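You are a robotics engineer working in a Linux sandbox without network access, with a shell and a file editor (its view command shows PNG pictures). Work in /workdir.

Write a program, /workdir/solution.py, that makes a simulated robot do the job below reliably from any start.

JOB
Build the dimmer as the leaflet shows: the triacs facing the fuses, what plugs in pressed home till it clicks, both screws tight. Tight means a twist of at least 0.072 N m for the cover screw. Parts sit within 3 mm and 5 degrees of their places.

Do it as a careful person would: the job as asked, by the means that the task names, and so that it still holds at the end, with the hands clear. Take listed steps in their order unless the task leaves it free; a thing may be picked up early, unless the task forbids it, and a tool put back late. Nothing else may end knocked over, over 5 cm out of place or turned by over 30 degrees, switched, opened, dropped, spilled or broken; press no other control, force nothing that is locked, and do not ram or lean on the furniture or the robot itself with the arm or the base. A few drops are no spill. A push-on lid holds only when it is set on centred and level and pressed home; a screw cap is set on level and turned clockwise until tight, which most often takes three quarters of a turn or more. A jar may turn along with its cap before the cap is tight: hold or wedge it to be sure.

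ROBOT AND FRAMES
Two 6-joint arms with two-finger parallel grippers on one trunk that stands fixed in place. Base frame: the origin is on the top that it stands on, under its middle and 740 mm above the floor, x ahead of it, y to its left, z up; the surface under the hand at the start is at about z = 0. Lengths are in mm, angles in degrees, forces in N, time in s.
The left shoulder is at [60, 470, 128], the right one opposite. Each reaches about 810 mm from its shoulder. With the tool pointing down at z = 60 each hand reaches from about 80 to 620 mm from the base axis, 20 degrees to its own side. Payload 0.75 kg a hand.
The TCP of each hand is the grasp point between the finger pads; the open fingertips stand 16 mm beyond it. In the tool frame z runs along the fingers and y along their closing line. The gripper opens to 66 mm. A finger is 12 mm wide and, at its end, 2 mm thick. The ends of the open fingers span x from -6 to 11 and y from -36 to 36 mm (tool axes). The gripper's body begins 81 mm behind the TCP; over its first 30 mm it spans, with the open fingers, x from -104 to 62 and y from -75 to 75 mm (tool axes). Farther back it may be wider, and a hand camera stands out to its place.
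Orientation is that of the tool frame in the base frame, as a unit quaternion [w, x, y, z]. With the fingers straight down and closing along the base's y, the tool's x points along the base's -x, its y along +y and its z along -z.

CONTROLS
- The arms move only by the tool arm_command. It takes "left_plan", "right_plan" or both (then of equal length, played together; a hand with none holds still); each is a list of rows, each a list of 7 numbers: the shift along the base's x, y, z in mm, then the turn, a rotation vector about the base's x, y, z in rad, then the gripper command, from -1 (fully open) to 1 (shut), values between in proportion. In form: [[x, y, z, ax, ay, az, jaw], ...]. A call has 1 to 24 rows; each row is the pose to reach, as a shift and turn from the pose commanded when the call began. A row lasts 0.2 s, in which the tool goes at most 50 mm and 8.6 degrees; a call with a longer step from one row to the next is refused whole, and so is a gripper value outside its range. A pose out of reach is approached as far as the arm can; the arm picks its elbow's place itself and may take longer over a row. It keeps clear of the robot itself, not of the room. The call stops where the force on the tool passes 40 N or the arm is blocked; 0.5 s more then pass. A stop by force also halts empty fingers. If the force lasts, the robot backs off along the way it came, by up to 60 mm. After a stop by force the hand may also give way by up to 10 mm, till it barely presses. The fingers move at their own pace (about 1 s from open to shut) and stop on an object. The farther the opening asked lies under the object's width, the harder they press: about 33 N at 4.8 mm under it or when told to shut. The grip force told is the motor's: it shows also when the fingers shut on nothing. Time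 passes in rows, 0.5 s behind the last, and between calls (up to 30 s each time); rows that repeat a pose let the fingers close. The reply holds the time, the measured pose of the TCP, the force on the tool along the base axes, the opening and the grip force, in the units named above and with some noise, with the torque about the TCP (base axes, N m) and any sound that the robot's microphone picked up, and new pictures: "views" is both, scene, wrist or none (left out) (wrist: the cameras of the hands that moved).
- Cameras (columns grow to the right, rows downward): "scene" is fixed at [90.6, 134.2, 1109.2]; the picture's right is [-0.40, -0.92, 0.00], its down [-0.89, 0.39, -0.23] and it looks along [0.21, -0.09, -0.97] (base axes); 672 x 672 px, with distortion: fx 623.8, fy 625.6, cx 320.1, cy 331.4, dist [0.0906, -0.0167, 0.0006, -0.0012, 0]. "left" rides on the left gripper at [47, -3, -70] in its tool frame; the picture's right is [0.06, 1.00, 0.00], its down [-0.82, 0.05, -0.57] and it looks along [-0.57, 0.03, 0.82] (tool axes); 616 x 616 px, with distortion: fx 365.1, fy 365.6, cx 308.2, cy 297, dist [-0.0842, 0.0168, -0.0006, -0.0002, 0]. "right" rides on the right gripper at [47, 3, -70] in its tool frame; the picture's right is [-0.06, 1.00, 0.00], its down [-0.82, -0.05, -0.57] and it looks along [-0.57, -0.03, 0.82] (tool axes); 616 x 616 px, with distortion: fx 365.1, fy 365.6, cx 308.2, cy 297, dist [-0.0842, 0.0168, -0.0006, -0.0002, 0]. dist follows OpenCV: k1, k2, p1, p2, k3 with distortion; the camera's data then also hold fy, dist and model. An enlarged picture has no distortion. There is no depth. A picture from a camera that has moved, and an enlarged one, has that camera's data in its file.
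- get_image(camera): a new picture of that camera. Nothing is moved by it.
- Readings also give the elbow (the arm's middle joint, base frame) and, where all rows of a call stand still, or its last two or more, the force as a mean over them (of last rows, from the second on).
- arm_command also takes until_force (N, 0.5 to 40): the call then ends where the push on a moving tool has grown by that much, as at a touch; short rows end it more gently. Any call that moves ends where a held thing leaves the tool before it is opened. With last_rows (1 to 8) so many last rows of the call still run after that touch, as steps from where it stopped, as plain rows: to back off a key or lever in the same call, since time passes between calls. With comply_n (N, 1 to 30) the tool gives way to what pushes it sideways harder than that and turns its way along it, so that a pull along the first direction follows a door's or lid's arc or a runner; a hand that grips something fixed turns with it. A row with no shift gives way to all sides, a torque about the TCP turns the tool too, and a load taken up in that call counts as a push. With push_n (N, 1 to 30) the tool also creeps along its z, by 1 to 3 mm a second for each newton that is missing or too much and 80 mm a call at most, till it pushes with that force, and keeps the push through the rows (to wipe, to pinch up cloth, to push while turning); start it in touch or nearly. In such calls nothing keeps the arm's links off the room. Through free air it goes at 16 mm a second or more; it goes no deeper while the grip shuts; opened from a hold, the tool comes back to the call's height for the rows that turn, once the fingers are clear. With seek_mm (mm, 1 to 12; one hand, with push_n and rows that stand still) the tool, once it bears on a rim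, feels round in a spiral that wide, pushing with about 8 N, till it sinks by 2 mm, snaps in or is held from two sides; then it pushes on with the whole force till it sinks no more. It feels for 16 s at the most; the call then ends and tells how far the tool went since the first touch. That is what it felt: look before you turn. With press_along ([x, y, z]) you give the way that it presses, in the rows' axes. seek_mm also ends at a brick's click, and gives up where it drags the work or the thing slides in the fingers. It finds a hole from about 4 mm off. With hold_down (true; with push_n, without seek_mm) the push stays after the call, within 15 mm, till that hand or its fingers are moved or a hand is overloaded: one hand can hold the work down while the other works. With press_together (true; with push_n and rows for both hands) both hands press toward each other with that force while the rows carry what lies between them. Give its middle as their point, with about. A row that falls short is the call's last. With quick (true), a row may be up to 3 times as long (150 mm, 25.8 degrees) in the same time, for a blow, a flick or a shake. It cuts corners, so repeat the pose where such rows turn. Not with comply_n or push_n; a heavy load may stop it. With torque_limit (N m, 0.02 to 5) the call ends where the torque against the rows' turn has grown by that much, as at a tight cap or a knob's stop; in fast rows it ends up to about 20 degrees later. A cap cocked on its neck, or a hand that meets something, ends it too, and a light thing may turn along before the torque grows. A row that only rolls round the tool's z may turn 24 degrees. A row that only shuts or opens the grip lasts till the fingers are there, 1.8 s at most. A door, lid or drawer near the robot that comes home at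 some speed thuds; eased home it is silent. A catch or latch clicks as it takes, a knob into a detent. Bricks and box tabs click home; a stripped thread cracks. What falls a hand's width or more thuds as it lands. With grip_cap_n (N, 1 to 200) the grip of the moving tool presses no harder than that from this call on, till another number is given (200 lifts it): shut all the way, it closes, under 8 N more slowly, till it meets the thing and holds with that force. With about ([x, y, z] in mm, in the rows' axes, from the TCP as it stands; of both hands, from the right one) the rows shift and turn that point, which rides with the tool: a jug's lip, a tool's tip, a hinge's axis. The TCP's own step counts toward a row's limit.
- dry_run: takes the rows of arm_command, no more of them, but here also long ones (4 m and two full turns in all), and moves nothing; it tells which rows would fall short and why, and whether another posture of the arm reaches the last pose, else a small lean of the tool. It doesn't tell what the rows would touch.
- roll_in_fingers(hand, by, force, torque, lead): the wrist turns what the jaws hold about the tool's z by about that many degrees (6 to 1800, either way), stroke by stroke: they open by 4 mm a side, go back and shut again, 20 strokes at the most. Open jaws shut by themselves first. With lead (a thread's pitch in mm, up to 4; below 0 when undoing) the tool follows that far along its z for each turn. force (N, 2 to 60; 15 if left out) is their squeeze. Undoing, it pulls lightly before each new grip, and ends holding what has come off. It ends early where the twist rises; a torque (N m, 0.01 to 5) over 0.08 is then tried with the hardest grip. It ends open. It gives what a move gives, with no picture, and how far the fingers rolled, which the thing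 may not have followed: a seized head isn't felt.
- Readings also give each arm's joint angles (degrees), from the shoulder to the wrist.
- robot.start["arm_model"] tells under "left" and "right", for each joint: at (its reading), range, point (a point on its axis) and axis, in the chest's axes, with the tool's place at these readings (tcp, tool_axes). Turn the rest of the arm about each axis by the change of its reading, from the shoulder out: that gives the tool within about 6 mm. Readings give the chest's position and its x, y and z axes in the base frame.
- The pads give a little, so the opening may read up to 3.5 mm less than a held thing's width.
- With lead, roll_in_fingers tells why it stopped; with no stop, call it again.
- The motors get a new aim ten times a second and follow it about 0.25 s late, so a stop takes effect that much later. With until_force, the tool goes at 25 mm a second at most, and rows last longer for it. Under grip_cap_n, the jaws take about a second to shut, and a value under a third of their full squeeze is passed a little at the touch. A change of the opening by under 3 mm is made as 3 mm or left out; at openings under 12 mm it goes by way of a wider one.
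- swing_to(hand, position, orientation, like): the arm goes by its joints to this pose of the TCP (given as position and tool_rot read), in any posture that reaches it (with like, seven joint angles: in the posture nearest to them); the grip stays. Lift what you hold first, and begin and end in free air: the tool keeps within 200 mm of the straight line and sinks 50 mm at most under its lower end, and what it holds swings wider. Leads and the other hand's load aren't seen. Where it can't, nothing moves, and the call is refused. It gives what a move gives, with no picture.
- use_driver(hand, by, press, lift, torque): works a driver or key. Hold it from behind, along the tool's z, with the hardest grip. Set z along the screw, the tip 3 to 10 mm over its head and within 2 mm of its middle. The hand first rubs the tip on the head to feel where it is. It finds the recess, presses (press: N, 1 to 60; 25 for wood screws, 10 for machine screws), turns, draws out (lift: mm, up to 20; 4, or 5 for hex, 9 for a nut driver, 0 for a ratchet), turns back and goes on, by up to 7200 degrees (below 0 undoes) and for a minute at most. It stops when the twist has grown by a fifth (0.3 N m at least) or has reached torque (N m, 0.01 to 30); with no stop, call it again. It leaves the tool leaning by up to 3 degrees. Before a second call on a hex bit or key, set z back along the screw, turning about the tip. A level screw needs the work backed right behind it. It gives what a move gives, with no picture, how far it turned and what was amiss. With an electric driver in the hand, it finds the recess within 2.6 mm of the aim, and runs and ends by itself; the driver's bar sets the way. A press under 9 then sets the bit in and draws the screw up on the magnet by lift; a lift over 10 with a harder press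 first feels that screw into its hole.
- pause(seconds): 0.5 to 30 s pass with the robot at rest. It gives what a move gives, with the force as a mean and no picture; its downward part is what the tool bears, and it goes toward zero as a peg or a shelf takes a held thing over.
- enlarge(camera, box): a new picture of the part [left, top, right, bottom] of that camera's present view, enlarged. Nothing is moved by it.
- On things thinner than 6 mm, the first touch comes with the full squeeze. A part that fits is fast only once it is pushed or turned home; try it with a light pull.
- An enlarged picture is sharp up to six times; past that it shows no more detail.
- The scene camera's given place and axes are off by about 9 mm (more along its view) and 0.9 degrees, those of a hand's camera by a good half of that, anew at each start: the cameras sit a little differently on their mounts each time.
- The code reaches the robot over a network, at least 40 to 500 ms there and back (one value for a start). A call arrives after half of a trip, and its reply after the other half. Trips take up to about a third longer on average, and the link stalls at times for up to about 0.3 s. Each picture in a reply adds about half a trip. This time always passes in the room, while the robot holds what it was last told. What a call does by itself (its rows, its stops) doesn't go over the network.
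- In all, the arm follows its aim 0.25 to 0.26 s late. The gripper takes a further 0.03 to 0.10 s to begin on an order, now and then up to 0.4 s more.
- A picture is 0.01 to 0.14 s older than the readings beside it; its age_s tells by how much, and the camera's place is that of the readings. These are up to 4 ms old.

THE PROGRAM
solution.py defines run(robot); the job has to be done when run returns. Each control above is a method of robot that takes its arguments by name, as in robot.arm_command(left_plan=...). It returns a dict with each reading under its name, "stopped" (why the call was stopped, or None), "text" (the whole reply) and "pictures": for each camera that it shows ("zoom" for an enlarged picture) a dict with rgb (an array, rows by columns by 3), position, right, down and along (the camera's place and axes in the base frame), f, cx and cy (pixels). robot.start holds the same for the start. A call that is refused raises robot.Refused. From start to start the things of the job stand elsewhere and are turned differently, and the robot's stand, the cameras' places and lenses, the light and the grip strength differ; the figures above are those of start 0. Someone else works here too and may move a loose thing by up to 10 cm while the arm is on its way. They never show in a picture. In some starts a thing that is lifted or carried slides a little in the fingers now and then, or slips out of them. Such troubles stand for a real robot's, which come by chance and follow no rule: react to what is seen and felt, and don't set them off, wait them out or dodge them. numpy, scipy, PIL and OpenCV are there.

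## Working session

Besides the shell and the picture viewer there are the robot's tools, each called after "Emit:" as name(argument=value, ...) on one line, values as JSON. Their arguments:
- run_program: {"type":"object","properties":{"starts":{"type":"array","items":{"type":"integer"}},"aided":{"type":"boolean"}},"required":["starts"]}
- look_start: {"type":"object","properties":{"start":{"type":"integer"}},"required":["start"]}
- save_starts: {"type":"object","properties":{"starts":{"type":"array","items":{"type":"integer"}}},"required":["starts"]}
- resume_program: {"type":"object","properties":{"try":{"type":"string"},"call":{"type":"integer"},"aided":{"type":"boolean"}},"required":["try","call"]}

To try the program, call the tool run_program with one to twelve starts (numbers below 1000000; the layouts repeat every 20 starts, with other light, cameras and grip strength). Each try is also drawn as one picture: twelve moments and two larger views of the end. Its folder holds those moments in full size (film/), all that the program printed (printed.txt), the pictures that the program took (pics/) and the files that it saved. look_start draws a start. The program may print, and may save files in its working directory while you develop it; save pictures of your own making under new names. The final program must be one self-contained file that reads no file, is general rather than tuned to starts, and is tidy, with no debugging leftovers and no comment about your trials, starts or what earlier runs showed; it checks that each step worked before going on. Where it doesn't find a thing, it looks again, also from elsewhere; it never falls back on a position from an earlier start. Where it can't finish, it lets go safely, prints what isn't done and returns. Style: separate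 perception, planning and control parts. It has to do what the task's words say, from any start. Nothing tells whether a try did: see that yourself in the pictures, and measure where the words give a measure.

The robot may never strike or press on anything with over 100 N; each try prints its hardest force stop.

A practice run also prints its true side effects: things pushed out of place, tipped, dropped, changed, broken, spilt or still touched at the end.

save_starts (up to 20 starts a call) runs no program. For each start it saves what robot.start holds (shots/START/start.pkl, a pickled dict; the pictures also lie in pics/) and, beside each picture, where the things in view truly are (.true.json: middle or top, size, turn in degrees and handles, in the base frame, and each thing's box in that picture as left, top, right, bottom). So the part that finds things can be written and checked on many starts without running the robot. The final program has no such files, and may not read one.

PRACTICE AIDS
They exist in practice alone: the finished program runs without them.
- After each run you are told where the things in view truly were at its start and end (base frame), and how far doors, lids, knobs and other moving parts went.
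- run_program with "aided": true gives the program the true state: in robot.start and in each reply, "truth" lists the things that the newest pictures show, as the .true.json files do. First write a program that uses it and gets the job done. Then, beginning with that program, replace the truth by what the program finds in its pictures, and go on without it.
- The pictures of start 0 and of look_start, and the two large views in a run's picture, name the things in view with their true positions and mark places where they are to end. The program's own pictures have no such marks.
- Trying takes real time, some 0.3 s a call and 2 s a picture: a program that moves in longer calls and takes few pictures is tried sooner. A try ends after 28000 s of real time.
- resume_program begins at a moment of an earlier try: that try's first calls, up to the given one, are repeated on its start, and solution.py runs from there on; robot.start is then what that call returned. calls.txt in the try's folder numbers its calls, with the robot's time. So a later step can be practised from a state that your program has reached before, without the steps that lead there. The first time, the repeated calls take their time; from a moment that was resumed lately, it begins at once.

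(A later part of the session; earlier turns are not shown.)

```bash
cd /workdir && cat src/a_geometry.py src/b_solids.py src/c_models.py
```

```text
import collections
import copy
import functools
import itertools
import math

import cv2
import numpy as np
from scipy.optimize import least_squares
from scipy.spatial import ConvexHull
from scipy.spatial.transform import Rotation


# ======================================================================================
# Geometry: poses are 4x4 matrices, lengths mm, angles degrees unless named otherwise
# ======================================================================================

UP = np.array([0.0, 0.0, 1.0])


def shift(x=0.0, y=0.0, z=0.0):
    pose = np.eye(4)
    pose[:3, 3] = x, y, z
    return pose


def _turn(i, j, degrees):
    pose = np.eye(4)
    c, s = math.cos(math.radians(degrees)), math.sin(math.radians(degrees))
    pose[i, i], pose[i, j], pose[j, i], pose[j, j] = c, -s, s, c
    return pose


def rot_x(degrees):
    return _turn(1, 2, degrees)


def rot_y(degrees):
    return _turn(2, 0, degrees)


def rot_z(degrees):
    return _turn(0, 1, degrees)


def frame(rotation, position):
    pose = np.eye(4)
    pose[:3, :3], pose[:3, 3] = rotation, position
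    return pose


def inverse(pose):
    return frame(pose[:3, :3].T, -pose[:3, :3].T @ pose[:3, 3])


def apply(pose, points):
    return np.asarray(points, float) @ pose[:3, :3].T + pose[:3, 3]


def from_twist(twist):
    """Pose from a shift (mm) and a rotation vector (rad)."""
    return frame(cv2.Rodrigues(np.array(twist[3:], float))[0], twist[:3])


def to_twist(pose):
    return np.r_[pose[:3, 3], Rotation.from_matrix(pose[:3, :3]).as_rotvec()]


def moved(pose, offset):
    """The pose shifted along the axes of its parent frame."""
    return shift(*offset) @ pose


def turned(pose, rotation, pivot):
    """The pose turned about a point, both given in its parent frame."""
    return shift(*pivot) @ rotation @ shift(*-np.asarray(pivot, float)) @ pose


def blend(a, b, share):
    turn = Rotation.from_matrix(b[:3, :3] @ a[:3, :3].T).as_rotvec()
    return frame(cv2.Rodrigues(turn * share)[0] @ a[:3, :3], a[:3, 3] + share * (b[:3, 3] - a[:3, 3]))


def gap(a, b):
    """Distance and angle between two poses."""
    twist = to_twist(inverse(a) @ b)
    return norm(twist[:3]), math.degrees(norm(twist[3:]))


def norm(vector):
    return float(np.linalg.norm(vector))


def unit(vector):
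    return np.asarray(vector, float) / (norm(vector) + 1e-12)


def angle_between(a, b):
    return math.degrees(math.acos(np.clip(unit(a) @ unit(b), -1.0, 1.0)))


def heading(vector):
    return math.degrees(math.atan2(vector[1], vector[0]))


def wrap(degrees):
    return (degrees + 180.0) % 360.0 - 180.0


def aligning(a, b):
    """The smallest rotation that takes direction a to direction b."""
    axis = unit(np.cross(unit(a), unit(b)))
    return from_twist(np.r_[0, 0, 0, axis * math.radians(angle_between(a, b))])


def spread(mm, degrees):
    """Standard deviations of a pose as a twist; each argument is one number or three."""
    return np.r_[np.ones(3) * mm, np.radians(np.ones(3) * degrees)]


# ======================================================================================
# Shapes: every thing is a union of coloured convex solids
# ======================================================================================

class Solid:
    """A convex solid with its face planes and edges.

    `fit` says whether its edges are exact enough to measure a pose by, `solid` whether it is an obstacle,
    `shiny` whether it mirrors its surroundings, so that its brightness can't be foreseen.
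    """

    def __init__(self, points, colour=(0, 0, 0), fit=True, solid=True, shiny=False):
        self.points = np.asarray(points, float)
        self.colour, self.fit, self.solid, self.shiny = np.array(colour, float), fit, solid, shiny
        hull = ConvexHull(self.points)
        _, first = np.unique(np.round(hull.equations, 5) + 0.0, axis=0, return_index=True)
        self.planes = hull.equations[first]
        self.centre = (self.points.min(0) + self.points.max(0)) / 2
        self.radius = np.linalg.norm(self.points - self.centre, axis=1).max()
        edges = []
        for i, others in enumerate(hull.neighbors):
            for k, j in enumerate(others):
                a, b = hull.equations[i, :3], hull.equations[j, :3]
                if i < j and a @ b < 1 - 1e-7:
                    p, q = self.points[np.delete(hull.simplices[i], k)]
                    edges.append(np.r_[p, q, a, b, a @ b < 0.82])
        self.edges = np.array(edges)

    def skin(self, spacing):
        """Points about evenly spread over the surface, its corners and edges included."""
        points = []
        for a, b, c in self.points[ConvexHull(self.points).simplices]:
            n = math.ceil(max(norm(b - a), norm(c - a), norm(c - b)) / spacing)
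            i, j = np.triu_indices(n + 1)
            points.append(a + (b - a) * (i / n)[:, None] + (c - a) * ((n - j) / n)[:, None])
        points = np.vstack([self.points, *points])
        _, first = np.unique(np.floor(points / (0.8 * spacing)), axis=0, return_index=True)
        return points[np.union1d(first, np.arange(len(self.points)))]


class Shape(list):
    """The solids of one thing, with their bounding spheres and the edges that a pose may be measured by."""

    def __init__(self, solids):
        super().__init__(solids)
        self.centres, self.radii = np.array([solid.centre for solid in self]), np.array([solid.radius for solid in self])
        self.edges = np.vstack([solid.edges for solid in self if solid.fit])

    def within(self, apex, axis, angle):
        """The solids that may reach into a cone."""
        offsets = self.centres - apex
        distances = np.linalg.norm(offsets, axis=1)
        aside = np.arccos(np.clip(offsets @ axis / distances, -1, 1)) - np.arcsin(np.minimum(self.radii / distances, 1))
        return itertools.compress(self, (aside < angle) | (self.radii > distances))


def slab(levels, colour, x=0.0, y=0.0, **options):
    """A solid of rectangular section; each level is (z, length along x, width along y)."""
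    return Solid([(x + i * a / 2, y + j * b / 2, z) for z, a, b in levels for i in (-1, 1) for j in (-1, 1)],
                 colour, **options)


def box(length, width, bottom, top, colour, x=0.0, y=0.0, **options):
    return slab([(bottom, length, width), (top, length, width)], colour, x, y, **options)


def lathe(levels, colour, x=0.0, y=0.0, sides=24, **options):
    """A solid of revolution about z; each level is (z, radius)."""
    turns = np.arange(sides) * 2 * math.pi / sides
    return Solid([(x + r * math.cos(t), y + r * math.sin(t), z) for z, r in levels for t in turns],
                 colour, **options)


def rod(radius, bottom, top, colour, x=0.0, y=0.0, **options):
    return lathe([(bottom, radius), (top, radius)], colour, x, y, **options)


def stripe(a, b, width, z, colour):
    """A printed line from a to b on a level face."""
    a, b = np.array(a, float), np.array(b, float)
    side = unit([a[1] - b[1], b[0] - a[0]]) * width / 2
    return Solid([(*(p + s * side), z + h) for p in (a, b) for s in (-1, 1) for h in (-0.02, 0.02)],
                 colour, solid=False)


def socket(length, width, bottom, height, colour, x, y):
    """Four walls with flared lips round an opening."""
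    profile = [(0, 0), (1.9, 0), (1.9, height), (1.6, height), (0, height - 2)]
    walls = []
    for s in (-1, 1):
        walls.append([(x + e * (length / 2 + 1.9), y + s * (width / 2 + u), bottom + h)
                      for u, h in profile for e in (-1, 1)])
        walls.append([(x + s * (length / 2 + u), y + e * (width / 2 + 1.9), bottom + h)
                      for u, h in profile for e in (-1, 1)])
    return [Solid(wall, colour) for wall in walls]


def cast(origin, rays, scene):
    """Depth, colour, shine and owner (index into the scene, -1 for none) of what each unit ray meets first.

    The scene is a list of (shape, pose).
    """
    depth = np.full(len(rays), np.inf)
    colour = np.tile(np.array(TABLE, float), (len(rays), 1))
    shiny, owner = np.zeros(len(rays), bool), np.full(len(rays), -1)
    axis = unit(rays.sum(0))
    angle = math.acos(np.clip((rays @ axis).min(initial=1.0), -1, 1))
    for index, (solids, pose) in enumerate(scene):
        start, ways = apply(inverse(pose), origin), rays @ pose[:3, :3]
        for solid in solids.within(start, axis @ pose[:3, :3], angle):
            to_centre = solid.centre - start
            along = ways @ to_centre
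            near = np.flatnonzero(to_centre @ to_centre - along ** 2 < solid.radius ** 2)
            if not len(near):
                continue
            height = solid.planes[:, :3] @ start + solid.planes[:, 3]
            slope = ways[near] @ solid.planes[:, :3].T
            slope[np.abs(slope) < 1e-9] = 1e-9
            reach = -height / slope
            entries = np.where(slope < 0, reach, -np.inf)
            face = entries.argmax(1)
            enter = entries.max(1)
            hit = (enter < np.where(slope > 0, reach, np.inf).min(1)) & (enter > 0) & (enter < depth[near])
            rise = solid.planes[face[hit], :3] @ pose[2, :3]
            depth[near[hit]], shiny[near[hit]], owner[near[hit]] = enter[hit], solid.shiny, index
            colour[near[hit]] = solid.colour * (0.62 + 0.38 * np.clip(rise, -0.4, 1.0))[:, None]
    return depth, colour, shiny, owner

# ======================================================================================
# The dimmer: its parts, and where the leaflet puts them (x right, y back, z up as assembled)
# ======================================================================================

TABLE, BLACK, GREY, STEEL = (122, 143, 157), (30, 30, 32), (128, 132, 137), (120, 118, 117)
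WHITE, IVORY, BEIGE, CARD = (195, 195, 188), (185, 175, 150), (192, 190, 173), (165, 130, 90)
RED, ORANGE, COPPER, BRASS = (154, 53, 49), (195, 114, 48), (160, 82, 35), (200, 155, 55)
YELLOW, GREEN, PCB, TRACE, BLUE = (178, 150, 47), (60, 122, 75), (42, 80, 55), (60, 122, 78), (58, 91, 146)

PLATE_TOP = 8.0
BOARD_BOTTOM = PLATE_TOP + 7.0
BOARD_THICKNESS = 1.6
COVER_HEIGHT = 54.0
CHAMFER = 1.0
SIDES = (-1, 1)


class Kind:
    """A sort of thing.

    keys: colours that give it away in a picture, each with the middle and the breadth of its patch.
    ups: the directions of its own frame that can point up when it rests, the usual one first.
    turns: how many turns about its z leave it looking the same (0: any); flips: whether it has no top end.
    twins: turns that leave its outline alike, so that only a close look tells them apart.
    pinch: the point to take it by; spans: its width there along each own axis that the fingers may close along.
    """

    def __init__(self, name, solids, keys=(), ups=((0, 0, 1),), turns=1, flips=False, twins=(),
                 pinch=(0, 0, 0), spans=None):
        self.name, self.solids, self.keys, self.turns, self.flips = name, Shape(solids), keys, turns, flips
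        self.pinch, self.spans = np.array(pinch, float), spans
        self.corners = np.vstack([solid.points for solid in solids])
        self.corners = self.corners[ConvexHull(self.corners).vertices]
        self.radius = np.linalg.norm(self.corners, axis=1).max()
        self.rests = [self.resting(rot_x(180) if up[2] == -1 else aligning(up, UP)) for up in ups]
        count = turns or 48
        self.symmetries = [rot_z(360 * k / count) @ rot_x(flip) for k in range(count) for flip in (0, 180)[:1 + flips]]
        self.twins = [np.eye(4), *twins]
        self.skin = np.vstack([solid.skin(max(3.0, self.radius / 16)) for solid in solids if solid.solid])

    def span(self, hold):
        """Its width between the fingers, given its pose in the hand."""
        return self.spans[int(abs(hold[1, 1]) > abs(hold[1, 0]))]

    def resting(self, pose, level=0.0):
        """The pose lowered or raised until the thing stands on the level."""
        return moved(pose, (level - apply(pose, self.corners)[:, 2].min()) * UP)


def base_shape():
    top = PLATE_TOP
    solids = [box(196, 172, top - 3, top, GREY, 0, -14), box(195, 171, 0, top - 3, GREY, 0, -14, fit=False)]
    for s in SIDES:
        solids += [box(170, 3.3, top - 1, top + 5, GREY, 0, s * 67.2, fit=False),
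                   box(3.3, 120, top - 1, top + 5, GREY, s * 93.2, 0, fit=False),
                   lathe([(top, 4.5), (top + 48.5, 4.5), (top + 50, 3.3)], BRASS, s * 80),
                   rod(6.8, top - 1, BOARD_BOTTOM, BRASS, s * 80),
                   *socket(30.6, 14.6, top, 6, GREEN, s * 47, -86.9)]
    return solids + [rod(4, top - 1, BOARD_BOTTOM, BRASS, x, y) for x in (-60, 0, 60) for y in (-55, 0, 55)]


def board_shape():
    top = BOARD_THICKNESS
    solids = [box(178, 126, 0, top, PCB), box(30, 26.5, 1, 27.2, BLUE, 0, 3), *socket(28.7, 20.6, top, 5, BLACK, 0, 46),
              *socket(26.7, 11.6, top, 4, BLACK, 0, -28), *socket(26.7, 11.6, top, 4, BLACK, 0, -50)]
    for s in SIDES:
        x = s * 47
        solids += [*socket(26.6, 18.6, top, 5.3, IVORY, x, 46),
                   lathe([(1, 4.5), (14.7, 4.5), (17.7, 3)], IVORY, x, 12),
                   box(13.6, 13.6, 1, 14.2, (45, 85, 65), x, -50), rod(4, 1, 21, STEEL, x, -50), rod(3, 1, 62, STEEL, x, -50),
                   rod(6, top - 0.02, top + 0.02, TABLE, s * 80, solid=False)]
        for a, b in (((26, -12), (26, 4)), ((69, 20), (69, 33)), ((76, -58), (76, -30)),
                     ((18, 46), (30, 46)), ((18, -50), (36, -50))):
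            solids.append(stripe((s * a[0], a[1]), (s * b[0], b[1]), 2.7, top, TRACE))
        for end in SIDES:
            solids += [box(6, 16, 1, 15, STEEL, x + end * 14.5, -20, fit=False),
                       box(1.5, 8, 1, 13, STEEL, x + end * 20.6, -20, fit=False)]
    return solids


def cover_shape():
    top = COVER_HEIGHT
    solids = [box(196, 144, 0, top, BEIGE), box(78, 12.5, 72, 81, BLACK)]
    for s in SIDES:
        solids += [box(8, 12.5, top - 1, 72, BLACK, s * 35), rod(2.85, top - 0.02, top + 0.02, BLACK, s * 80, solid=False),
                   rod(4.3, top - 0.02, top + 0.02, BLACK, s * 47, -50, solid=False)]
        solids += [stripe((s * 25.2, y), (s * 68.8, y), 2.9, top, BLACK) for y in 20.2 + 5.5 * np.arange(5)]
    return solids


def plug(length, width, height, colour, top=None):
    """A block about its middle, chamfered at the foot."""
    foot = -height / 2
    return slab([(foot, length - 2 * CHAMFER, width - 2 * CHAMFER), (foot + CHAMFER, length, width),
                 (-foot if top is None else top, length, width)], colour)


def triac_shape():
    fins = [box(1.5, 12, -9, 17, BLACK, x, 3) for x in np.linspace(-12.25, 12.25, 7)]
    stubs = [box(1.5, 4, -9, 17, BLACK, s * x, -7) for s in SIDES for x in (8.2, 12.25)]
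    return [plug(26, 18, 34, RED, -9), box(26, 2.4, -9, 17, BLACK, 0, -4), *fins, *stubs]


def terminal_shape():
    windows = [box(4.8, 0.4, -0.2, 4.6, BLACK, x, -7, solid=False) for x in (-9, 0, 9)]
    return [plug(30, 14, 21, GREEN), *windows]


def holder_shape():
    posts = [box(3, 6, 1, 9.3, CARD, s * 22 + e * 7.5, y) for s in SIDES for e in SIDES for y in (-11.8, 11.8)]
    return [box(74, 30, 0, 5.8, CARD), *posts]


def block_shape():
    return [box(70, 30, 0, 10, CARD), *(rod(2.6, 9.98, 10.02, BLACK, s * 20, solid=False) for s in SIDES)]


FACES = ((0, 1, 0), (0, -1, 0), (0, 0, 1), (1, 0, 0), (-1, 0, 0), (0, 0, -1))
HALF_TURNS = (rot_x(180), rot_y(180), rot_z(180))

BASE = Kind("base", base_shape(), [(GREY, (0, -14, PLATE_TOP), 175)])
BOARD = Kind("board", board_shape(), [(BLUE, (0, 3, 22), 32)], pinch=(0, 3, 15), spans=(30, 26.5))
COVER = Kind("cover", cover_shape(), [(BLACK, (0, 0, 77), 38)], pinch=(0, 0, 73), spans=(None, 12))
HOLDER = Kind("fuse holder", holder_shape(), [(CARD, (0, 0, 5), 46)], turns=2, pinch=(0, 0, 3), spans=(None, 30))
BLOCK = Kind("screw block", block_shape(), [(CARD, (0, 0, 9), 48)], turns=2)
FUSE = Kind("fuse", [rod(4.8, -10, 10, WHITE), *(rod(5, *sorted((s * 10, s * 19)), STEEL, shiny=True) for s in SIDES)],
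            [(WHITE, (0, 0, 0), 16)], [(1, 0, 0)], 0, True, spans=(9.6, 9.6))
CHOKE = Kind("choke", [lathe([(-6.5, 10.6), (-4.8, 12.3), (4.8, 12.3), (6.5, 10.6)], COPPER),
                       rod(5.5, -6.52, 6.52, (55, 48, 45), fit=False, solid=False, shiny=True)],
             [(COPPER, (0, 0, 0), 23)], [(0, 0, 1), (1, 0, 0)], 0, True, spans=(25.4, 25.4))
CAPACITOR = Kind("capacitor", [plug(26, 11, 20, YELLOW)],
                 [(YELLOW, (0, 0, 0), 24)], [FACES[k] for k in (0, 2, 3, 5)], 2, twins=HALF_TURNS[:1],
                 pinch=(0, 0, 3), spans=(26, 11))
RELAY = Kind("relay", [plug(28, 20, 28, ORANGE)],
             [(ORANGE, (0, 0, 0), 31)], [FACES[k] for k in (0, 2, 3, 5)], 2, twins=map(rot_y, (90, 180, 270)),
             pinch=(0, 0, 4), spans=(28, 20))
TRIAC = Kind("triac", triac_shape(), [(RED, (0, 0, -13), 20)], FACES, twins=HALF_TURNS[2:],
             pinch=(0, 0, 4), spans=(26, 18))
TERMINAL = Kind("terminal block", terminal_shape(),
                [(GREEN, (0, 0, 0), 27)], [FACES[k] for k in (1, 0, 2, 3, 4, 5)], twins=HALF_TURNS,
                pinch=(0, 0, 3.5), spans=(30, 14))
SCREW = Kind("screw", [lathe([(0, 4.5), (2.7, 4.5), (4, 3)], STEEL, shiny=True),
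                       lathe([(-12, 1.6), (-11, 2.2), (0, 2.2)], STEEL, shiny=True)],
             [(STEEL, (0, 0, -2), 9.5)], [(0.978, 0, 0.208), (0, 0, -1)], 0, pinch=(0, 0, 1.4), spans=(9, 9))
KNOB = Kind("knob", [lathe([(-9, 12.2), (8, 12.2), (8.8, 11.2)], BLACK), rod(9.2, 8.7, 8.9, ORANGE, solid=False)],
            [(ORANGE, (0, 0, 9), 16), (BLACK, (0, 0, 0), 23)], [(0, 0, 1), (1, 0, 0), (0, 0, -1)], 0, spans=(24.6, 24.6))


def finger_shape(opening):
    """Both fingers in the tool's frame: the wedges and the heels behind them."""
    solids = []
    for s in SIDES:
        wedge = [(x, y, 16) for x in (-1.4, 8.6) for y in (0, 1.5)] + [(x, y, -36) for x in (-19.8, 19.3) for y in (5.1, 24.2)]
        heel = [(x, y, z) for z, xs in ((-33, (-19, 19)), (-42, (-27, 27)), (-65, (-22, 22))) for x in xs for y in (5, 25)]
        for points, exact in ((wedge, True), (heel, False)):
            solids.append(Solid([(x, s * (opening / 2 + y), z) for x, y, z in points], (38, 38, 38), fit=exact))
    return Shape(solids)


def hand_shape():
    """The gripper behind its fingers: rail, motor and wrist, hand camera, and the bracket opposite it."""
    bracket = [(-25, -108), (-50, -103), (-88, -88), (-104, -96), (-104, -118), (-70, -135), (-25, -128)]
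    return [box(48, 150, -92, -65, BLACK), box(56, 64, -225, -92, BLACK), box(42, 16, -88, -68, BLACK, 42),
            Solid([(x, y, z) for x, z in bracket for y in (-24, 24)])]



class Seat:
    """Where a kind of thing belongs on its carrier.

    entry: how far above that it first meets its guides; steepest: how far the hand may lean to fit it;
    clicks: whether it has to be pressed home.
    """

    def __init__(self, kind, carrier, pose, entry, steepest, clicks=False):
        self.kind, self.carrier, self.pose = kind, carrier, pose
        self.entry, self.steepest, self.clicks = entry, steepest, clicks
        self.thing = None


def leaflet():
    """The seats in the leaflet's order."""
    top = BOARD_THICKNESS
    return [Seat(BOARD, BASE, shift(z=BOARD_BOTTOM), 43, 36),
            *(Seat(FUSE, BOARD, shift(s * 47, -20, top + 7) @ rot_y(90), 11.5, 21, True) for s in SIDES),
            *(Seat(CHOKE, BOARD, shift(s * 47, 12, top + 6.5), 16, 31) for s in SIDES),
            *(Seat(CAPACITOR, BOARD, shift(0, y, top + 10), 4, 16, True) for y in (-28, -50)),
            Seat(RELAY, BOARD, shift(0, 46, top + 14), 5, 16, True),
            *(Seat(TRIAC, BOARD, shift(s * 47, 46, top + 17), 5.3, 16, True) for s in SIDES),
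            *(Seat(TERMINAL, BASE, shift(s * 47, -86.9, PLATE_TOP + 10.5), 6, 16, True) for s in SIDES),
            Seat(COVER, BASE, shift(z=PLATE_TOP), 69, 21),
            *(Seat(SCREW, COVER, shift(s * 80, 0, COVER_HEIGHT), 12, 46) for s in SIDES),
            *(Seat(KNOB, COVER, shift(s * 47, -50, COVER_HEIGHT + 10), 14, 16, True) for s in SIDES)]
```

```bash
cd /workdir && cat src/d_kinematics.py src/e_fitting.py
```

```text
# ======================================================================================
# Kinematics of one arm (waist, shoulder, elbow, forearm roll, wrist pitch, wrist roll)
# ======================================================================================

UPPER_ARM, UPPER_ARM_BEND, FOREARM, HAND_LENGTH = 305.85, 11.227, 300.0, 199.7
SHOULDERS = {"left": np.array([60.0, 470.0, 128.0]), "right": np.array([60.0, -470.0, 128.0])}
LOWEST = np.array([-170.0, -98.0, 24.0, -165.0, 14.0, -168.0])
HIGHEST = np.array([170.0, 67.0, 172.0, 165.0, 120.0, 168.0])
WRIST_TO_TOOL = shift(HAND_LENGTH) @ rot_y(90)


def links(side, joints):
    """Poses of the waist, the elbow, the wrist and the tool."""
    waist = shift(*SHOULDERS[side]) @ rot_z(joints[0])
    elbow = waist @ rot_y(joints[1] + UPPER_ARM_BEND) @ shift(z=UPPER_ARM) @ rot_y(joints[2] - 90 - UPPER_ARM_BEND)
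    wrist = elbow @ shift(FOREARM) @ rot_x(joints[3]) @ rot_y(joints[4])
    return waist, elbow, wrist, wrist @ rot_x(joints[5]) @ WRIST_TO_TOOL


def forward(side, joints):
    return links(side, joints)[3]


def backward(side, pose):
    """The elbow-up joint angles that give a tool pose, or None if it is out of reach."""
    x, y, z = pose[:3, 3] - HAND_LENGTH * pose[:3, 2] - SHOULDERS[side]
    out, far = math.hypot(x, y), math.sqrt(x * x + y * y + z * z)
    cosine = (UPPER_ARM ** 2 + far ** 2 - FOREARM ** 2) / (2 * UPPER_ARM * far)
    if abs(cosine) > 1:
        return None
    lean = math.atan2(out, z) - math.acos(cosine)
    pitch = math.degrees(math.atan2(UPPER_ARM * math.cos(lean) - z, out - UPPER_ARM * math.sin(lean)))
    waist, shoulder = math.degrees(math.atan2(y, x)), math.degrees(lean) - UPPER_ARM_BEND
    m = (rot_z(waist) @ rot_y(pitch))[:3, :3].T @ pose[:3, :3] @ WRIST_TO_TOOL[:3, :3].T
    wrist = math.atan2(m[1, 0], -m[2, 0]), math.acos(max(-1.0, min(1.0, m[0, 0]))), math.atan2(m[0, 1], m[0, 2])
    return np.r_[waist, shoulder, pitch + 90 - shoulder, np.degrees(wrist)]


def allowed(joints):
    return joints is not None and bool(((joints > LOWEST) & (joints < HIGHEST)).all())


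def jacobian(side, joints):
    """Shift (mm) and turn (rad) of the tool, in base axes, for one degree of each joint."""
    pose, columns = forward(side, joints), []
    for nudge in np.eye(6) * 0.01:
        other = forward(side, joints + nudge)
        columns.append(np.r_[other[:3, 3] - pose[:3, 3], to_twist(other @ inverse(pose))[3:]] / 0.01)
    return np.array(columns).T



# ======================================================================================
# Perception, part 1: pictures, and the pose of a known shape from its edges
# ======================================================================================

WARMTH = np.array([1.0, 0.0, -1.0], np.float32)


def tone(rgb):
    """Logarithmic colour, in which a step at an edge depends little on exposure and colour cast."""
    return np.log(np.asarray(rgb, np.float32) + 18.0)


class View:
    """A picture with its lens, the best known pose of its camera (x right, y down, z ahead) and the fingers in it."""

    def __init__(self, picture):
        self.rgb, self.fingers = np.ascontiguousarray(picture["rgb"]), []
        self.focal = np.array([picture["f"], picture.get("fy", picture["f"])], float)
        self.centre = np.array([picture["cx"], picture["cy"]], float) - 0.5
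        self.dist = np.array(picture.get("dist", np.zeros(5)), float)
        axes = np.array([picture["right"], picture["down"], picture["along"]], float).T
        self.pose = frame(Rotation.from_matrix(axes).as_matrix(), picture["position"])
        self.size = np.array(self.rgb.shape[1::-1])
        self._tones = {}

    def remade(self, rgb, focal, centre):
        """A view from the same camera with other pixels."""
        view = copy.copy(self)
        view.rgb, view.focal, view.centre, view._tones = rgb, focal, centre, {}
        view.size = np.array(rgb.shape[1::-1])
        return view

    def around(self, point, radius, detail=6.0):
        """The part of the view within a radius of a point, with at most `detail` pixels to the mm."""
        middle, half = self.project(point), radius * self.scale(point) * 1.3 + 8
        low = np.clip(middle - half, 0, self.size - 8).astype(int)
        high = np.clip(middle + half, low + 8, self.size).astype(int)
        rgb = self.rgb[low[1]:high[1], low[0]:high[0]]
        size = np.maximum(((high - low) * min(1.0, detail / self.scale(point))).round().astype(int), 4)
        shrink = size / (high - low)
        return self.remade(cv2.resize(rgb, size, interpolation=cv2.INTER_AREA), self.focal * shrink,
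                           (self.centre - low + 0.5) * shrink - 0.5)

    def tones(self, blur):
        if blur not in self._tones:
            self._tones[blur] = cv2.GaussianBlur(tone(self.rgb), (0, 0), blur)
        return self._tones[blur]

    def project(self, points):
        local = apply(inverse(self.pose), points)
        plane = np.clip(local[..., :2] / np.maximum(local[..., 2:], 1.0), -2.0, 2.0)
        x, y = plane[..., 0], plane[..., 1]
        k1, k2, p1, p2, k3 = self.dist
        r2 = np.minimum(x * x + y * y, 1.6)
        gain = 1 + r2 * (k1 + r2 * (k2 + r2 * k3))
        bent = np.stack([x * gain + 2 * p1 * x * y + p2 * (r2 + 2 * x * x),
                         y * gain + p1 * (r2 + 2 * y * y) + 2 * p2 * x * y], -1)
        return bent * self.focal + self.centre

    def rays(self, pixels):
        plane = (np.asarray(pixels, float).reshape(-1, 1, 2) - self.centre) / self.focal
        if self.dist.any():
            plane = cv2.undistortPoints(plane, np.eye(3), self.dist)
        rays = np.c_[plane[:, 0], np.ones(len(plane))] @ self.pose[:3, :3].T
        return rays / np.linalg.norm(rays, axis=1, keepdims=True)

    def on_level(self, pixels, z):
        """Where the rays through the pixels meet the level plane at height z."""
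        rays = self.rays(pixels)
        return self.pose[:3, 3] + rays * ((z - self.pose[2, 3]) / np.minimum(rays[:, 2:], -1e-3))

    def contains(self, pixels, margin=0.0):
        return ((pixels >= margin) & (pixels <= self.size - 1 - margin)).all(-1)

    def scale(self, point):
        """Pixels per mm at a point."""
        return self.focal[0] / max(apply(inverse(self.pose), point)[2], 10.0)


def sample(image, pixels):
    """Bilinear samples of an image at an array of pixel positions with two leading axes."""
    pixels = pixels.astype(np.float32)
    return cv2.remap(image, pixels[..., 0], pixels[..., 1], cv2.INTER_LINEAR, borderMode=cv2.BORDER_REPLICATE)


class Outline:
    """Points on the visible edges of a shape, each with the colour step that is expected across it."""

    def __init__(self, view, solids, pose, others=(), spacing=6.0, limit=900, faintest=0.2):
        edges, eye = solids.edges, apply(inverse(pose), view.pose[:3, 3])
        sight = eye - (edges[:, :3] + edges[:, 3:6]) / 2
        front_a, front_b = (edges[:, 6:9] * sight).sum(1) > 0, (edges[:, 9:12] * sight).sum(1) > 0
        edges = edges[(front_a != front_b) | (front_a & (edges[:, 12] > 0))]
        ends = view.project(apply(pose, edges[:, :6].reshape(-1, 2, 3)))
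        lengths = np.minimum(np.linalg.norm(ends[:, 1] - ends[:, 0], axis=1), 1500.0)
        totals = np.r_[0.0, np.cumsum(lengths)]
        marks = np.arange(spacing / 2, totals[-1], max(spacing, totals[-1] / (4 * limit)))
        which = np.searchsorted(totals, marks, side="right") - 1
        share = ((marks - totals[which]) / lengths[which])[:, None]
        self.edges, self.ways = which, edges[which, 3:6] - edges[which, :3]
        self.points = edges[which, :3] + share * self.ways
        self.ways /= np.linalg.norm(self.ways, axis=1, keepdims=True)
        self.steps, self.shiny = np.zeros_like(self.points), np.zeros(len(self.points), bool)
        self._keep(view.contains(view.project(apply(pose, self.points)), 4))
        if len(self.points):
            self._expect(view, solids, pose, others, faintest)
        if len(self.points) > limit:
            self._keep(np.linspace(0, len(self.points) - 1, limit).astype(int))

    def _keep(self, which):
        self.points, self.edges, self.ways = self.points[which], self.edges[which], self.ways[which]
        self.steps, self.shiny = self.steps[which], self.shiny[which]

    def _expect(self, view, solids, pose, others, faintest):
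        pixels, normals = self.seen(view, pose)
        rays = view.rays(np.vstack([pixels - 0.7 * normals, pixels + 0.7 * normals]))
        depth, colour, shiny, owner = cast(view.pose[:3, 3], rays, [(solids, pose), *others])
        depth, colour, owner = depth.reshape(2, -1), tone(colour).reshape(2, -1, 3), owner.reshape(2, -1)
        distance = np.linalg.norm(apply(pose, self.points) - view.pose[:3, 3], axis=1)
        slack = 0.6 + 3.0 * distance / view.focal[0]
        visible = ((owner == 0) & (np.abs(depth - distance) < slack)).any(0) & (depth > distance - 2 * slack).all(0)
        self.steps, shiny = colour[1] - colour[0], shiny.reshape(2, -1)
        self.shiny = shiny.any(0)
        self._keep(visible & np.where(self.shiny, shiny[0] != shiny[1], np.linalg.norm(self.steps, axis=1) >= faintest))

    def seen(self, view, pose):
        """Pixel positions of the points and the edges' normals in the picture."""
        pixels = view.project(apply(pose, self.points))
        along = view.project(apply(pose, self.points + 0.1 * self.ways)) - pixels
        along /= np.linalg.norm(along, axis=1, keepdims=True) + 1e-12
        return pixels, along[:, ::-1] * (-1, 1)

    def agreement(self, changes):
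        """How far measured colour changes (points along the last axis but one) go the expected way."""
        size = np.linalg.norm(self.steps, axis=1) + 1e-9
        along, power = (changes * (self.steps / size[:, None])).sum(-1), (changes ** 2).sum(-1)
        across = np.sqrt(np.maximum(power - along ** 2, 0.0))
        warming = (changes @ WARMTH) * np.clip(8 * (self.steps @ WARMTH), -2.0, 2.0)
        return np.where(self.shiny, 0.4 * np.sqrt(power) + warming, (along - 0.5 * across) / np.clip(size, 0.4, 1.0))

    def scores(self, view, poses, width):
        """Rates trial poses by the colour steps found within `width` pixels of the edges."""
        _, normals = self.seen(view, poses[len(poses) // 2])
        pixels = view.project(np.einsum("kij,nj->kni", poses[:, :3, :3], self.points) + poses[:, None, :3, 3])
        image = view.tones(max(0.7, round(0.6 * width, 1)))
        changes = sample(image, pixels + width * normals) - sample(image, pixels - width * normals)
        return np.clip(self.agreement(changes), 0.0, 0.6).mean(1) / 0.6

    def match(self, view, pose, reach):
        """For each point, the offset along its normal to the likeliest edge, and whether there is one."""
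        pixels, normals = self.seen(view, pose)
        offsets = np.arange(-reach - 1.5, reach + 1.51, 0.5)
        image, tangents = view.tones(0.7), normals[:, ::-1] * (1, -1)
        line = pixels + offsets[:, None, None] * normals
        profile = sum(sample(image, line + t * tangents) for t in (-1.2, 0.0, 1.2)) / 3
        strength = self.agreement(profile[4:] - profile[:-4])
        offsets, middle = offsets[3:-3], strength[1:-1]
        peaks = (middle >= strength[:-2]) & (middle > strength[2:]) & (middle > 0.09)
        merit = np.where(peaks, np.minimum(middle, 0.7) * np.exp(-0.5 * (offsets[:, None] / (0.7 * reach)) ** 2), 0.0)
        best, column = merit.argmax(0), np.arange(len(pixels))
        before, at, after = strength[best, column], middle[best, column], strength[best + 2, column]
        fraction = np.clip(0.5 * (after - before) / np.maximum(2 * at - before - after, 1e-6), -0.5, 0.5)
        return pixels, normals, offsets[best] + 0.5 * fraction, merit.max(0) > 0


class Fit:
    """A measured pose: `quality` is the share of edge points found, `information` its inverse covariance."""

    def __init__(self, pose, quality=0.0, count=0, information=None):
        self.pose, self.quality, self.count, self.information = pose, quality, count, information


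def fit_edges(view, solids, pose, sigma, others=(), reach=6.0, prior=None):
    """Refines a pose on the picture's edges; sigma is the spread about the prior, in the parent frame's axes."""
    prior = pose if prior is None else prior
    axes = np.kron(np.eye(2), prior[:3, :3])
    stiffness = axes.T @ np.diag(1 / np.asarray(sigma) ** 2) @ axes
    nudges = [from_twist(row) for row in np.diag([0.01] * 3 + [1e-4] * 3)]
    result = Fit(pose)
    for stage in (reach, max(2.5, reach / 2), 2.0):
        outline = Outline(view, solids, pose, others)
        if len(outline.points) < 8:
            return Fit(pose)
        for _ in range(2):
            pixels, normals, offsets, found = outline.match(view, pose, stage)
            slopes = np.stack([((view.project(apply(pose @ nudge, outline.points)) - pixels) * normals).sum(1)
                               for nudge in nudges], 1) / ([0.01] * 3 + [1e-4] * 3)
            pull = stiffness @ to_twist(inverse(pose) @ prior)
            trust = min(1.0, 60.0 / max(found.sum(), 1)) / math.hypot(0.5, 0.2 * view.scale(pose[:3, 3])) ** 2
            step = np.zeros(6)
            for width in np.linspace(stage, max(0.6, stage / 4), 6):
                weights = trust * found / (1 + ((offsets - slopes @ step) / width) ** 2) ** 2
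                information = slopes.T @ (slopes * weights[:, None])
                step = np.linalg.solve(information + stiffness, slopes.T @ (weights * offsets) + pull)
            pose = pose @ from_twist(step)
            good = found & (np.abs(offsets - slopes @ step) < 1.2)
            result = Fit(pose, good.mean(), int(good.sum()), information)
    return result


def search_edges(view, solids, pose, trials, width, others=()):
    """The best of some trial poses near a pose, judged by the edges that show at that pose."""
    outline = Outline(view, solids, pose, others, limit=300)
    if len(outline.points) < 8:
        return pose, 0.0
    trials = np.array(trials)
    scores = np.concatenate([outline.scores(view, part, width)
                             for part in np.array_split(trials, 1 + len(trials) // 1500)])
    return trials[scores.argmax()], float(scores.max())


def slides(pose, axes, reach, step):
    """Trial poses on a square grid along two directions."""
    ticks = np.arange(-round(reach / step), round(reach / step) + 1) * step
    return [moved(pose, a * axes[0] + b * axes[1]) for a in ticks for b in ticks]
```

```bash
cd /workdir && cat src/f_finding.py src/g_calibration.py src/h_world.py
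```

```text
# ======================================================================================
# Perception, part 2: finding things on the table
# ======================================================================================

WORK_AREA = np.array([[-20.0, -380.0], [660.0, 640.0]])


def balanced(view):
    """The view with its colour cast and uneven light taken out, judged by the table top."""
    shrink = min(1.0, 0.25 / view.scale(view.on_level(view.size / 2, 0.0)[0]))
    tones = tone(cv2.resize(view.rgb, None, fx=shrink, fy=shrink, interpolation=cv2.INTER_AREA))
    light, hue = tones.mean(2), np.dstack([tones @ WARMTH, tones @ (-0.5, 1.0, -0.5)])
    plausible = (light > 4.1) & (np.abs(hue - (-0.22, 0.02)) < (0.2, 0.07)).all(2)
    if plausible.mean() < 0.03:
        return view
    edges = [np.arange(-0.45, 0.0, 0.01), np.arange(-0.06, 0.1, 0.01)]
    votes = cv2.GaussianBlur(np.histogram2d(*hue[plausible].T, edges)[0], (0, 0), 2.0)
    usual = np.array([edge[k] for edge, k in zip(edges, np.unravel_index(votes.argmax(), votes.shape))])
    expected, table = usual, np.median(tones[plausible], axis=0)
    for _ in range(4):
        bare = (plausible & (np.abs(hue - expected) < (0.05, 0.03)).all(2) & (light > table.mean(-1) - 0.25))
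        weight = cv2.GaussianBlur(bare.astype(np.float32), (0, 0), 12)[..., None] + 1e-3
        table = (cv2.GaussianBlur(tones * bare[..., None], (0, 0), 12) + 1e-3 * table) / weight
        expected = np.dstack([table @ WARMTH, table @ (-0.5, 1.0, -0.5)])
    gain = cv2.resize(np.float32(TABLE / (np.exp(table) - 18.0)), view.size)
    return view.remade(cv2.multiply(view.rgb, gain, dtype=cv2.CV_8U), view.focal, view.centre)


def mismatch(rgb, colour, dimmest=0.45, brightest=1.35):
    """How unlike a colour the pixels are, allowing for light and shade."""
    colour, ones = np.asarray(colour, np.float32), np.ones(3, np.float32)
    gain = np.float32(np.clip((rgb @ ones) / (colour @ ones), dimmest, brightest))
    return np.sqrt((tone(rgb) - tone(colour * gain[..., None])) ** 2 @ ones)


def shows(rgb, colour, shiny=False):
    """Which pixels of a balanced picture show this colour rather than the table."""
    dark = np.sum(colour, axis=-1) < 110
    vivid = np.minimum(np.ptp(tone(colour), axis=-1) / 0.8, 1.0)
    dimmest = np.where(dark, 0.0, np.where(shiny, 0.25, 0.5 - 0.15 * vivid))
    unlike = mismatch(rgb, colour, dimmest, np.where(dark | shiny, 2.0, 1.5))
    return unlike < np.minimum(0.17 + 0.13 * vivid, mismatch(rgb, TABLE, 0.35) + 0.1 * dark)


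def coverage(view, kind, pose, others):
    """How well a thing's colours fill its outline at a pose, with bare table around it (0 to 1)."""
    pixels = view.project(apply(pose, kind.corners))
    low, high = pixels.min(0), pixels.max(0)
    rim = min(norm(high - low) / 7, 8 * view.scale(pose[:3, 3]))
    grid = np.stack(np.meshgrid(*np.linspace(low - rim, high + rim, 36).T), -1)
    _, colour, shiny, owner = cast(view.pose[:3, 3], view.rays(grid), [(kind.solids, pose), *others])
    seen, framed = sample(view.rgb, grid).reshape(-1, 3), view.contains(grid).ravel()
    own, bare = (owner == 0) & framed, (owner < 0) & framed
    spilt = (mismatch(seen[bare], TABLE, 0.3) > 0.13).sum()
    return shows(seen[own], colour[own], shiny[own]).sum() / max(own.sum() + 0.6 * spilt, 120)


def exposure(view, kind, pose, others):
    """The share of a thing that is within the picture and not hidden."""
    eye, points = view.pose[:3, 3], apply(pose, kind.skin[::len(kind.skin) // 40 + 1])
    framed = view.contains(view.project(points), 3) & (apply(inverse(view.pose), points)[:, 2] > 0)
    if not framed.any():
        return 0.0
    distance = np.linalg.norm(points[framed] - eye, axis=1)
    return (cast(eye, (points[framed] - eye) / distance[:, None], others)[0] > distance - 3).sum() / len(points)


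def colour_spots(view, colour, breadth):
    """Rays to the middles of the patches of a colour that have about a breadth, and how well each matches it."""
    small = view.around(view.on_level(view.size / 2, 0.0)[0], 1e4, 24.0 / breadth)
    mask = np.uint8(shows(small.rgb, colour, colour == STEEL))
    for shape, pose in view.fingers:
        for solid in shape:
            cv2.fillConvexPoly(mask, cv2.convexHull(np.int32(small.project(apply(pose, solid.points)))), 0)
    mask = cv2.morphologyEx(mask, cv2.MORPH_OPEN, np.ones((3, 3), np.uint8))
    mask = cv2.morphologyEx(mask, cv2.MORPH_CLOSE, cv2.getStructuringElement(cv2.MORPH_ELLIPSE, (9, 9)))
    _, _, stats, middles = cv2.connectedComponentsWithStats(mask)
    scales = np.array([small.scale(point) for point in small.on_level(middles, 0.0)])
    match = 1 - np.abs(np.log2(np.sqrt(stats[:, cv2.CC_STAT_AREA]) / (scales * breadth)))
    match[0] = 0.0
    return small.rays(middles)[match > 0], match[match > 0]


RESTING = spread((6, 6, 0.1), (0.15, 0.15, 10))


def swung(poses, angles):
    return [frame(rot_z(angle)[:3, :3] @ pose[:3, :3], pose[:3, 3]) for pose in poses for angle in angles]


def track(view, kind, guess, others, reach, swing=6.0, sigma=RESTING, drop=0.0):
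    """Measures a resting thing that is within `reach` mm of a guess (and `drop` mm in height)."""
    view = view.around(guess[:3, 3], kind.radius + reach)
    pose, step, scale = guess, reach / 4, view.scale(guess[:3, 3])
    if kind.turns == 0 and abs(guess[2, 2]) > 0.9:
        swing, sigma = 0.0, np.r_[sigma[:5], 1e-3]
    while True:
        trials = swung(slides(pose, np.eye(3), 4 * step, step), np.unique(np.linspace(-swing, swing, 5)))
        trials = [moved(trial, height * UP) for trial in trials for height in np.unique(np.linspace(-drop, drop, 3))]
        pose, _ = search_edges(view, kind.solids, pose, trials, max(1.5, 0.8 * step * scale), others)
        if step * scale < 3.0:
            return fit_edges(view, kind.solids, pose, sigma, others, 4.0)
        step, swing, drop = step / 3, swing / 2, drop / 2


def recognise(view, kind, rest, key_point, spot, others):
    """The likeliest pose of a thing that lies in a given way with its key colour at a spot, and its score."""
    step = max(1.5, kind.radius / 16)
    view = view.around(spot, 2 * kind.radius, 3.0 / step)
    upright = abs(rest[2, 2]) > 0.9
    period = 360 // kind.turns if upright and kind.turns else 1 if upright else 180 if kind.flips else 360
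    rated = []
    for yaw in range(0, period, 30):
        poses = [moved(pose, (spot - apply(pose, key_point)) * (1, 1, 0))
                 for pose in swung([rest], (yaw - 10, yaw, yaw + 10))]
        trials = [trial for pose in poses for trial in slides(pose, np.eye(3), 3 * step, step)]
        pose, score = search_edges(view, kind.solids, poses[1], trials, 2.2, others)
        rated.append((score * coverage(view, kind, pose, others), pose))
    best = (0.0, rest)
    for score, pose in sorted(rated, key=lambda pair: -pair[0])[:3]:
        if score > 0.1:
            fit = track(view, kind, pose, others, 2 * step)
            best = max(best, (math.sqrt(fit.quality) * coverage(view, kind, fit.pose, others), fit.pose),
                       key=lambda pair: pair[0])
    return best


def creases(view, kind, pose, others):
    """The length (mm) of the edges within a thing's outline that a close view shows, less that of those it lacks."""
    scale = view.scale(pose[:3, 3])
    outline = Outline(view, kind.solids, pose, others, 0.4 * scale, 4000, 0.0)
    if not len(outline.points):
        return 0.0
    pixels, normals = outline.seen(view, pose)
    beside = view.rays([pixels - 0.65 * scale * normals, pixels + 0.65 * scale * normals])
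    inner = (cast(view.pose[:3, 3], beside, [(kind.solids, pose), *others])[3].reshape(2, -1) == 0).all(0)
    profiles = sample(view.tones(0.7), pixels + np.linspace(-0.6, 0.6, 13)[:, None, None] * scale * normals)
    total = 0.0
    for edge in np.unique(outline.edges[inner]):
        along = inner & (outline.edges == edge)
        if along.sum() > 7:
            steps = np.linalg.norm(np.median(profiles[3:, along] - profiles[:-3, along], axis=1), axis=1)
            strength = steps[1:-1][(steps[1:-1] >= steps[:-2]) & (steps[1:-1] >= steps[2:])].max(initial=0.0)
            total += 0.4 * along.sum() * np.clip(strength / 0.035 - 1.0, -1.0, 1.0)
    return total


def rate_twins(view, kind, pose, others):
    """Measures a resting thing in a close view as each of its look-alike poses; gives their scores and poses."""
    view = view.around(pose[:3, 3], kind.radius + 3, 9.0)
    fits = [fit_edges(view, kind.solids, pose @ twin, spread((3, 3, 2), (0.5, 0.5, 5)), others, 9.0) for twin in kind.twins]
    return np.array([creases(view, kind, fit.pose, others) + 40 * fit.quality for fit in fits]), fits


def strange_spots(view, others, colour, height, breadth):
    """Where a colour shows that the known things don't account for: clearness, point, and the level under it."""
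    eye, (rays, clearness) = view.pose[:3, 3], colour_spots(view, colour, breadth)
    depth, behind, shiny, owner = cast(eye, rays, others)
    strange = ~((owner >= 0) & (shows(behind, colour) | shiny)) & (rays[:, 2] < -0.5)
    for ray, distance, clear in zip(rays[strange], depth[strange], clearness[strange]):
        ground = eye[2] + distance * ray[2]
        for level in (0.0,) if ground <= 0 else (0.0, ground) if ground < 70 else ():
            spot = eye + ray * (level + height - eye[2]) / ray[2]
            if ((spot[:2] > WORK_AREA[0]) & (spot[:2] < WORK_AREA[1])).all():
                yield clear * -ray[2], spot, level


def suspects(sights, colour, height, breadth):
    """Spots at which several views agree on a strange colour, the clearest first, each with its best view.

    Each sight is a balanced view with the things known to be in it.
    """
    spots = [(*spot, sight) for sight in sights for spot in strange_spots(*sight, colour, height, breadth)]
    groups = []
    for clear, spot, level, sight in sorted(spots, key=lambda entry: -entry[0]):
        near = [group for group in groups if norm(group[1] - spot) < 0.4 * breadth + 2 and abs(group[2] - level) < 2]
        if near:
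            near[0][0].setdefault(id(sight), clear)
        else:
            groups.append(({id(sight): clear}, spot, level, sight))
    return [group[1:] for group in sorted(groups, key=lambda group: -sum(sorted(group[0].values())[-3:]))]


def evidence(sights, kind, pose):
    """How well the views that should show a thing at a pose do show it (0 to 1)."""
    scores, weights = [], []
    for view, others in sights:
        share = exposure(view, kind, pose, others)
        if share > 0.3:
            scores.append(coverage(view, kind, pose, others))
            weights.append(share ** 2 * view.scale(pose[:3, 3]))
    return np.dot(scores, weights) / (sum(weights) + 0.05)


def detect(sights, kind, usual=True):
    """Scores and poses of what may be further things of a kind, the likeliest spots first."""
    count = 1 if usual else None
    for colour, key_point, breadth in kind.keys[:count]:
        for spot, level, (view, others) in suspects(sights, colour, apply(kind.rests[0], key_point)[2], breadth)[:8]:
            score, pose = max((recognise(view, kind, moved(rest, level * UP), key_point, spot, others)
                               for rest in kind.rests[:count]), key=lambda pair: pair[0])
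            if score > 0.2:
                yield (score + 2 * evidence(sights, kind, pose)) / 3, pose


# ======================================================================================
# Perception, part 3: where the arm and its camera truly are
# ======================================================================================

OFFSET_SPREAD = np.array([0.6, 0.8, 0.8, 3.0, 3.0, 3.0])
MOUNT_SPREAD = spread(4.5, 0.35)


def whitener(information, floor):
    """The matrix that scales the errors of a fit to unit spread, trusting it no further than a floor."""
    covariance = np.linalg.inv(information + np.diag(spread(100, 30) ** -2)) + np.diag(floor ** 2)
    return np.linalg.cholesky(np.linalg.inv(covariance)).T


class Calibration:
    """Estimates the offsets of the joint readings, and of the camera on its mount, from pictures of fixed things."""

    def __init__(self, side, told):
        self.side, self.told = side, told
        self.offsets, self.mount = np.zeros(6), np.eye(4)
        self.fingers, self.sightings = None, []

    def camera(self, readings):
        return forward(self.side, readings + self.offsets) @ self.mount @ self.told

    def see_fingers(self, view, tool, opening):
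        """Places the camera on the gripper by a picture of the open fingers; says whether they were found."""
        shape, ticks = finger_shape(opening), np.arange(-13.5, 13.6, 1.5)
        pose, _ = search_edges(view, shape, tool, [tool @ shift(*offset) for offset in itertools.product(ticks, repeat=3)], 5)
        fit = fit_edges(view, shape, pose, MOUNT_SPREAD, reach=8)
        if fit.quality > 0.5:
            self.fingers = inverse(view.pose) @ fit.pose, whitener(fit.information, spread(0.15, 0.15))
            self.mount = inverse(self.told @ self.fingers[0])
        return fit.quality > 0.5

    def see(self, readings, view, thing, fit):
        """Takes in a sighting of a thing, and renews the estimate and the poses of the things seen so far."""
        self.sightings.append((thing, thing.pose, readings, inverse(fit.pose) @ view.pose,
                               whitener(fit.information, spread(0.2, 0.06))))
        firsts = {thing: pose for thing, pose, *_ in reversed(self.sightings)}

        def errors(values):
            self.offsets, self.mount = values[:6] * OFFSET_SPREAD, from_twist(values[6:12] * MOUNT_SPREAD)
            for (thing, first), (x, y, yaw) in zip(firsts.items(), values[12:].reshape(-1, 3) * thing_spreads):
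                thing.pose = moved(first @ rot_z(yaw), (x, y, 0))
            seen, scale = self.fingers
            return np.concatenate([values, scale @ to_twist(self.mount @ self.told @ seen),
                                   *(scale @ to_twist(camera @ inverse(self.camera(readings)) @ thing.pose)
                                     for thing, _, readings, camera, scale in self.sightings)])

        thing_spreads = np.array([(0.3, 0.3, 0.05) if self.side == "right" else (20, 20, 2)] * len(firsts))
        result = least_squares(errors, np.zeros(12 + 3 * len(firsts)), diff_step=None, x_scale=1.0)
        return errors(result.x)

# ======================================================================================
# Perception, part 4: what is known to be on the table
# ======================================================================================

STOCK = {BASE: 1, BOARD: 1, COVER: 1, HOLDER: 1, BLOCK: 1, FUSE: 2, CHOKE: 2, CAPACITOR: 2, RELAY: 1, TRIAC: 2,
         TERMINAL: 2, SCREW: 2, KNOB: 2}
GRID_CORNER, GRID_SIZE, CELL = np.array([-200, -720]), np.array([1000, 1480]), 4


class Thing:
    """A thing and its pose; one that is held or fitted rides on its carrier."""

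    def __init__(self, kind, pose):
        self.kind, self.carrier, self.local = kind, None, pose

    @property
    def pose(self):
        return self.local if self.carrier is None else self.carrier.pose @ self.local

    @pose.setter
    def pose(self, pose):
        self.local = pose if self.carrier is None else inverse(self.carrier.pose) @ pose

    def ride(self, carrier):
        pose, self.carrier = self.pose, carrier
        self.pose = pose

    def overlaps(self, other):
        """Whether a good part of this thing lies inside another."""
        points = apply(inverse(other.pose) @ self.pose, 0.85 * self.kind.skin[::len(self.kind.skin) // 60 + 1])
        inside = [(points @ solid.planes[:, :3].T + solid.planes[:, 3] < 0).all(1) for solid in other.kind.solids]
        return np.any(inside, axis=0).mean() > 0.15 or norm(self.pose[:3, 3] - other.pose[:3, 3]) < 6


class World:
    """The things recognised so far, and the cells of the table that are known to bear nothing else."""

    def __init__(self):
        self.things = []
        self.bare = np.zeros(GRID_SIZE // CELL, bool)

    def all_of(self, kind):
        return [thing for thing in self.things if thing.kind is kind]

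    def missing(self, kind):
        return STOCK[kind] - len(self.all_of(kind))

    def scene(self, view, *left_out):
        """What a view should show, apart from some things."""
        return [(thing.kind.solids, thing.pose) for thing in self.things if thing not in left_out] + view.fingers

    def sights(self, views, *left_out):
        return [(view, self.scene(view, *left_out)) for view in views]

    def discover(self, views, usual=True):
        """Looks in balanced views for what is missing: large things first, as small ones may lie on them."""
        for kinds in ((BOARD, COVER, HOLDER, BLOCK), (FUSE, CHOKE, CAPACITOR, RELAY, TRIAC, TERMINAL, KNOB), (SCREW,)):
            found = [(score, Thing(kind, pose)) for kind in filter(self.missing, kinds)
                     for score, pose in detect(self.sights(views), kind, usual)]
            for score, thing in sorted(found, key=lambda pair: -pair[0]):
                if DEBUG: print(thing.kind.name, round(score, 2), thing.pose[:3, 3], self.missing(thing.kind), any(map(thing.overlaps, self.things)))
                if score > 0.42 and self.missing(thing.kind) and not any(map(thing.overlaps, self.things)):
                    self.things.append(thing)

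    def note_bare(self, view):
        """Marks the cells at which a balanced view shows the table or a known thing."""
        cells = np.dstack([*(np.indices(self.bare.shape) + 0.5) * CELL + GRID_CORNER[:, None, None], 0.0 * self.bare])
        eye, pixels = view.pose[:3, 3], view.project(cells)
        distance = np.linalg.norm(cells - eye, axis=-1)
        seen = view.contains(pixels, 2) & (eye[2] > 0.7 * distance) & (apply(inverse(view.pose), cells)[..., 2] > 0)
        self.bare |= seen & (mismatch(sample(view.rgb, pixels), TABLE, 0.3) < 0.13)
        seen &= ~self.bare
        scene = self.scene(view)
        owner = cast(eye, (cells[seen] - eye) / distance[seen][:, None], scene)[3]
        self.bare[seen] = (owner >= 0) & (owner < len(scene) - len(view.fingers))

    def strange_heights(self):
        """How high whatever else there is may rise, judged by its breadth; one value a mm."""
        strange = cv2.morphologyEx(np.uint8(~self.bare), cv2.MORPH_OPEN, np.ones((2, 2), np.uint8))
        inside = np.minimum(cv2.distanceTransform(strange, cv2.DIST_L2, 3), 100) * CELL
        heights = np.where(inside > 0, np.minimum(6 + 1.5 * inside, 100), 0)
        return np.kron(heights, np.ones((CELL, CELL))).astype(np.float32)
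```

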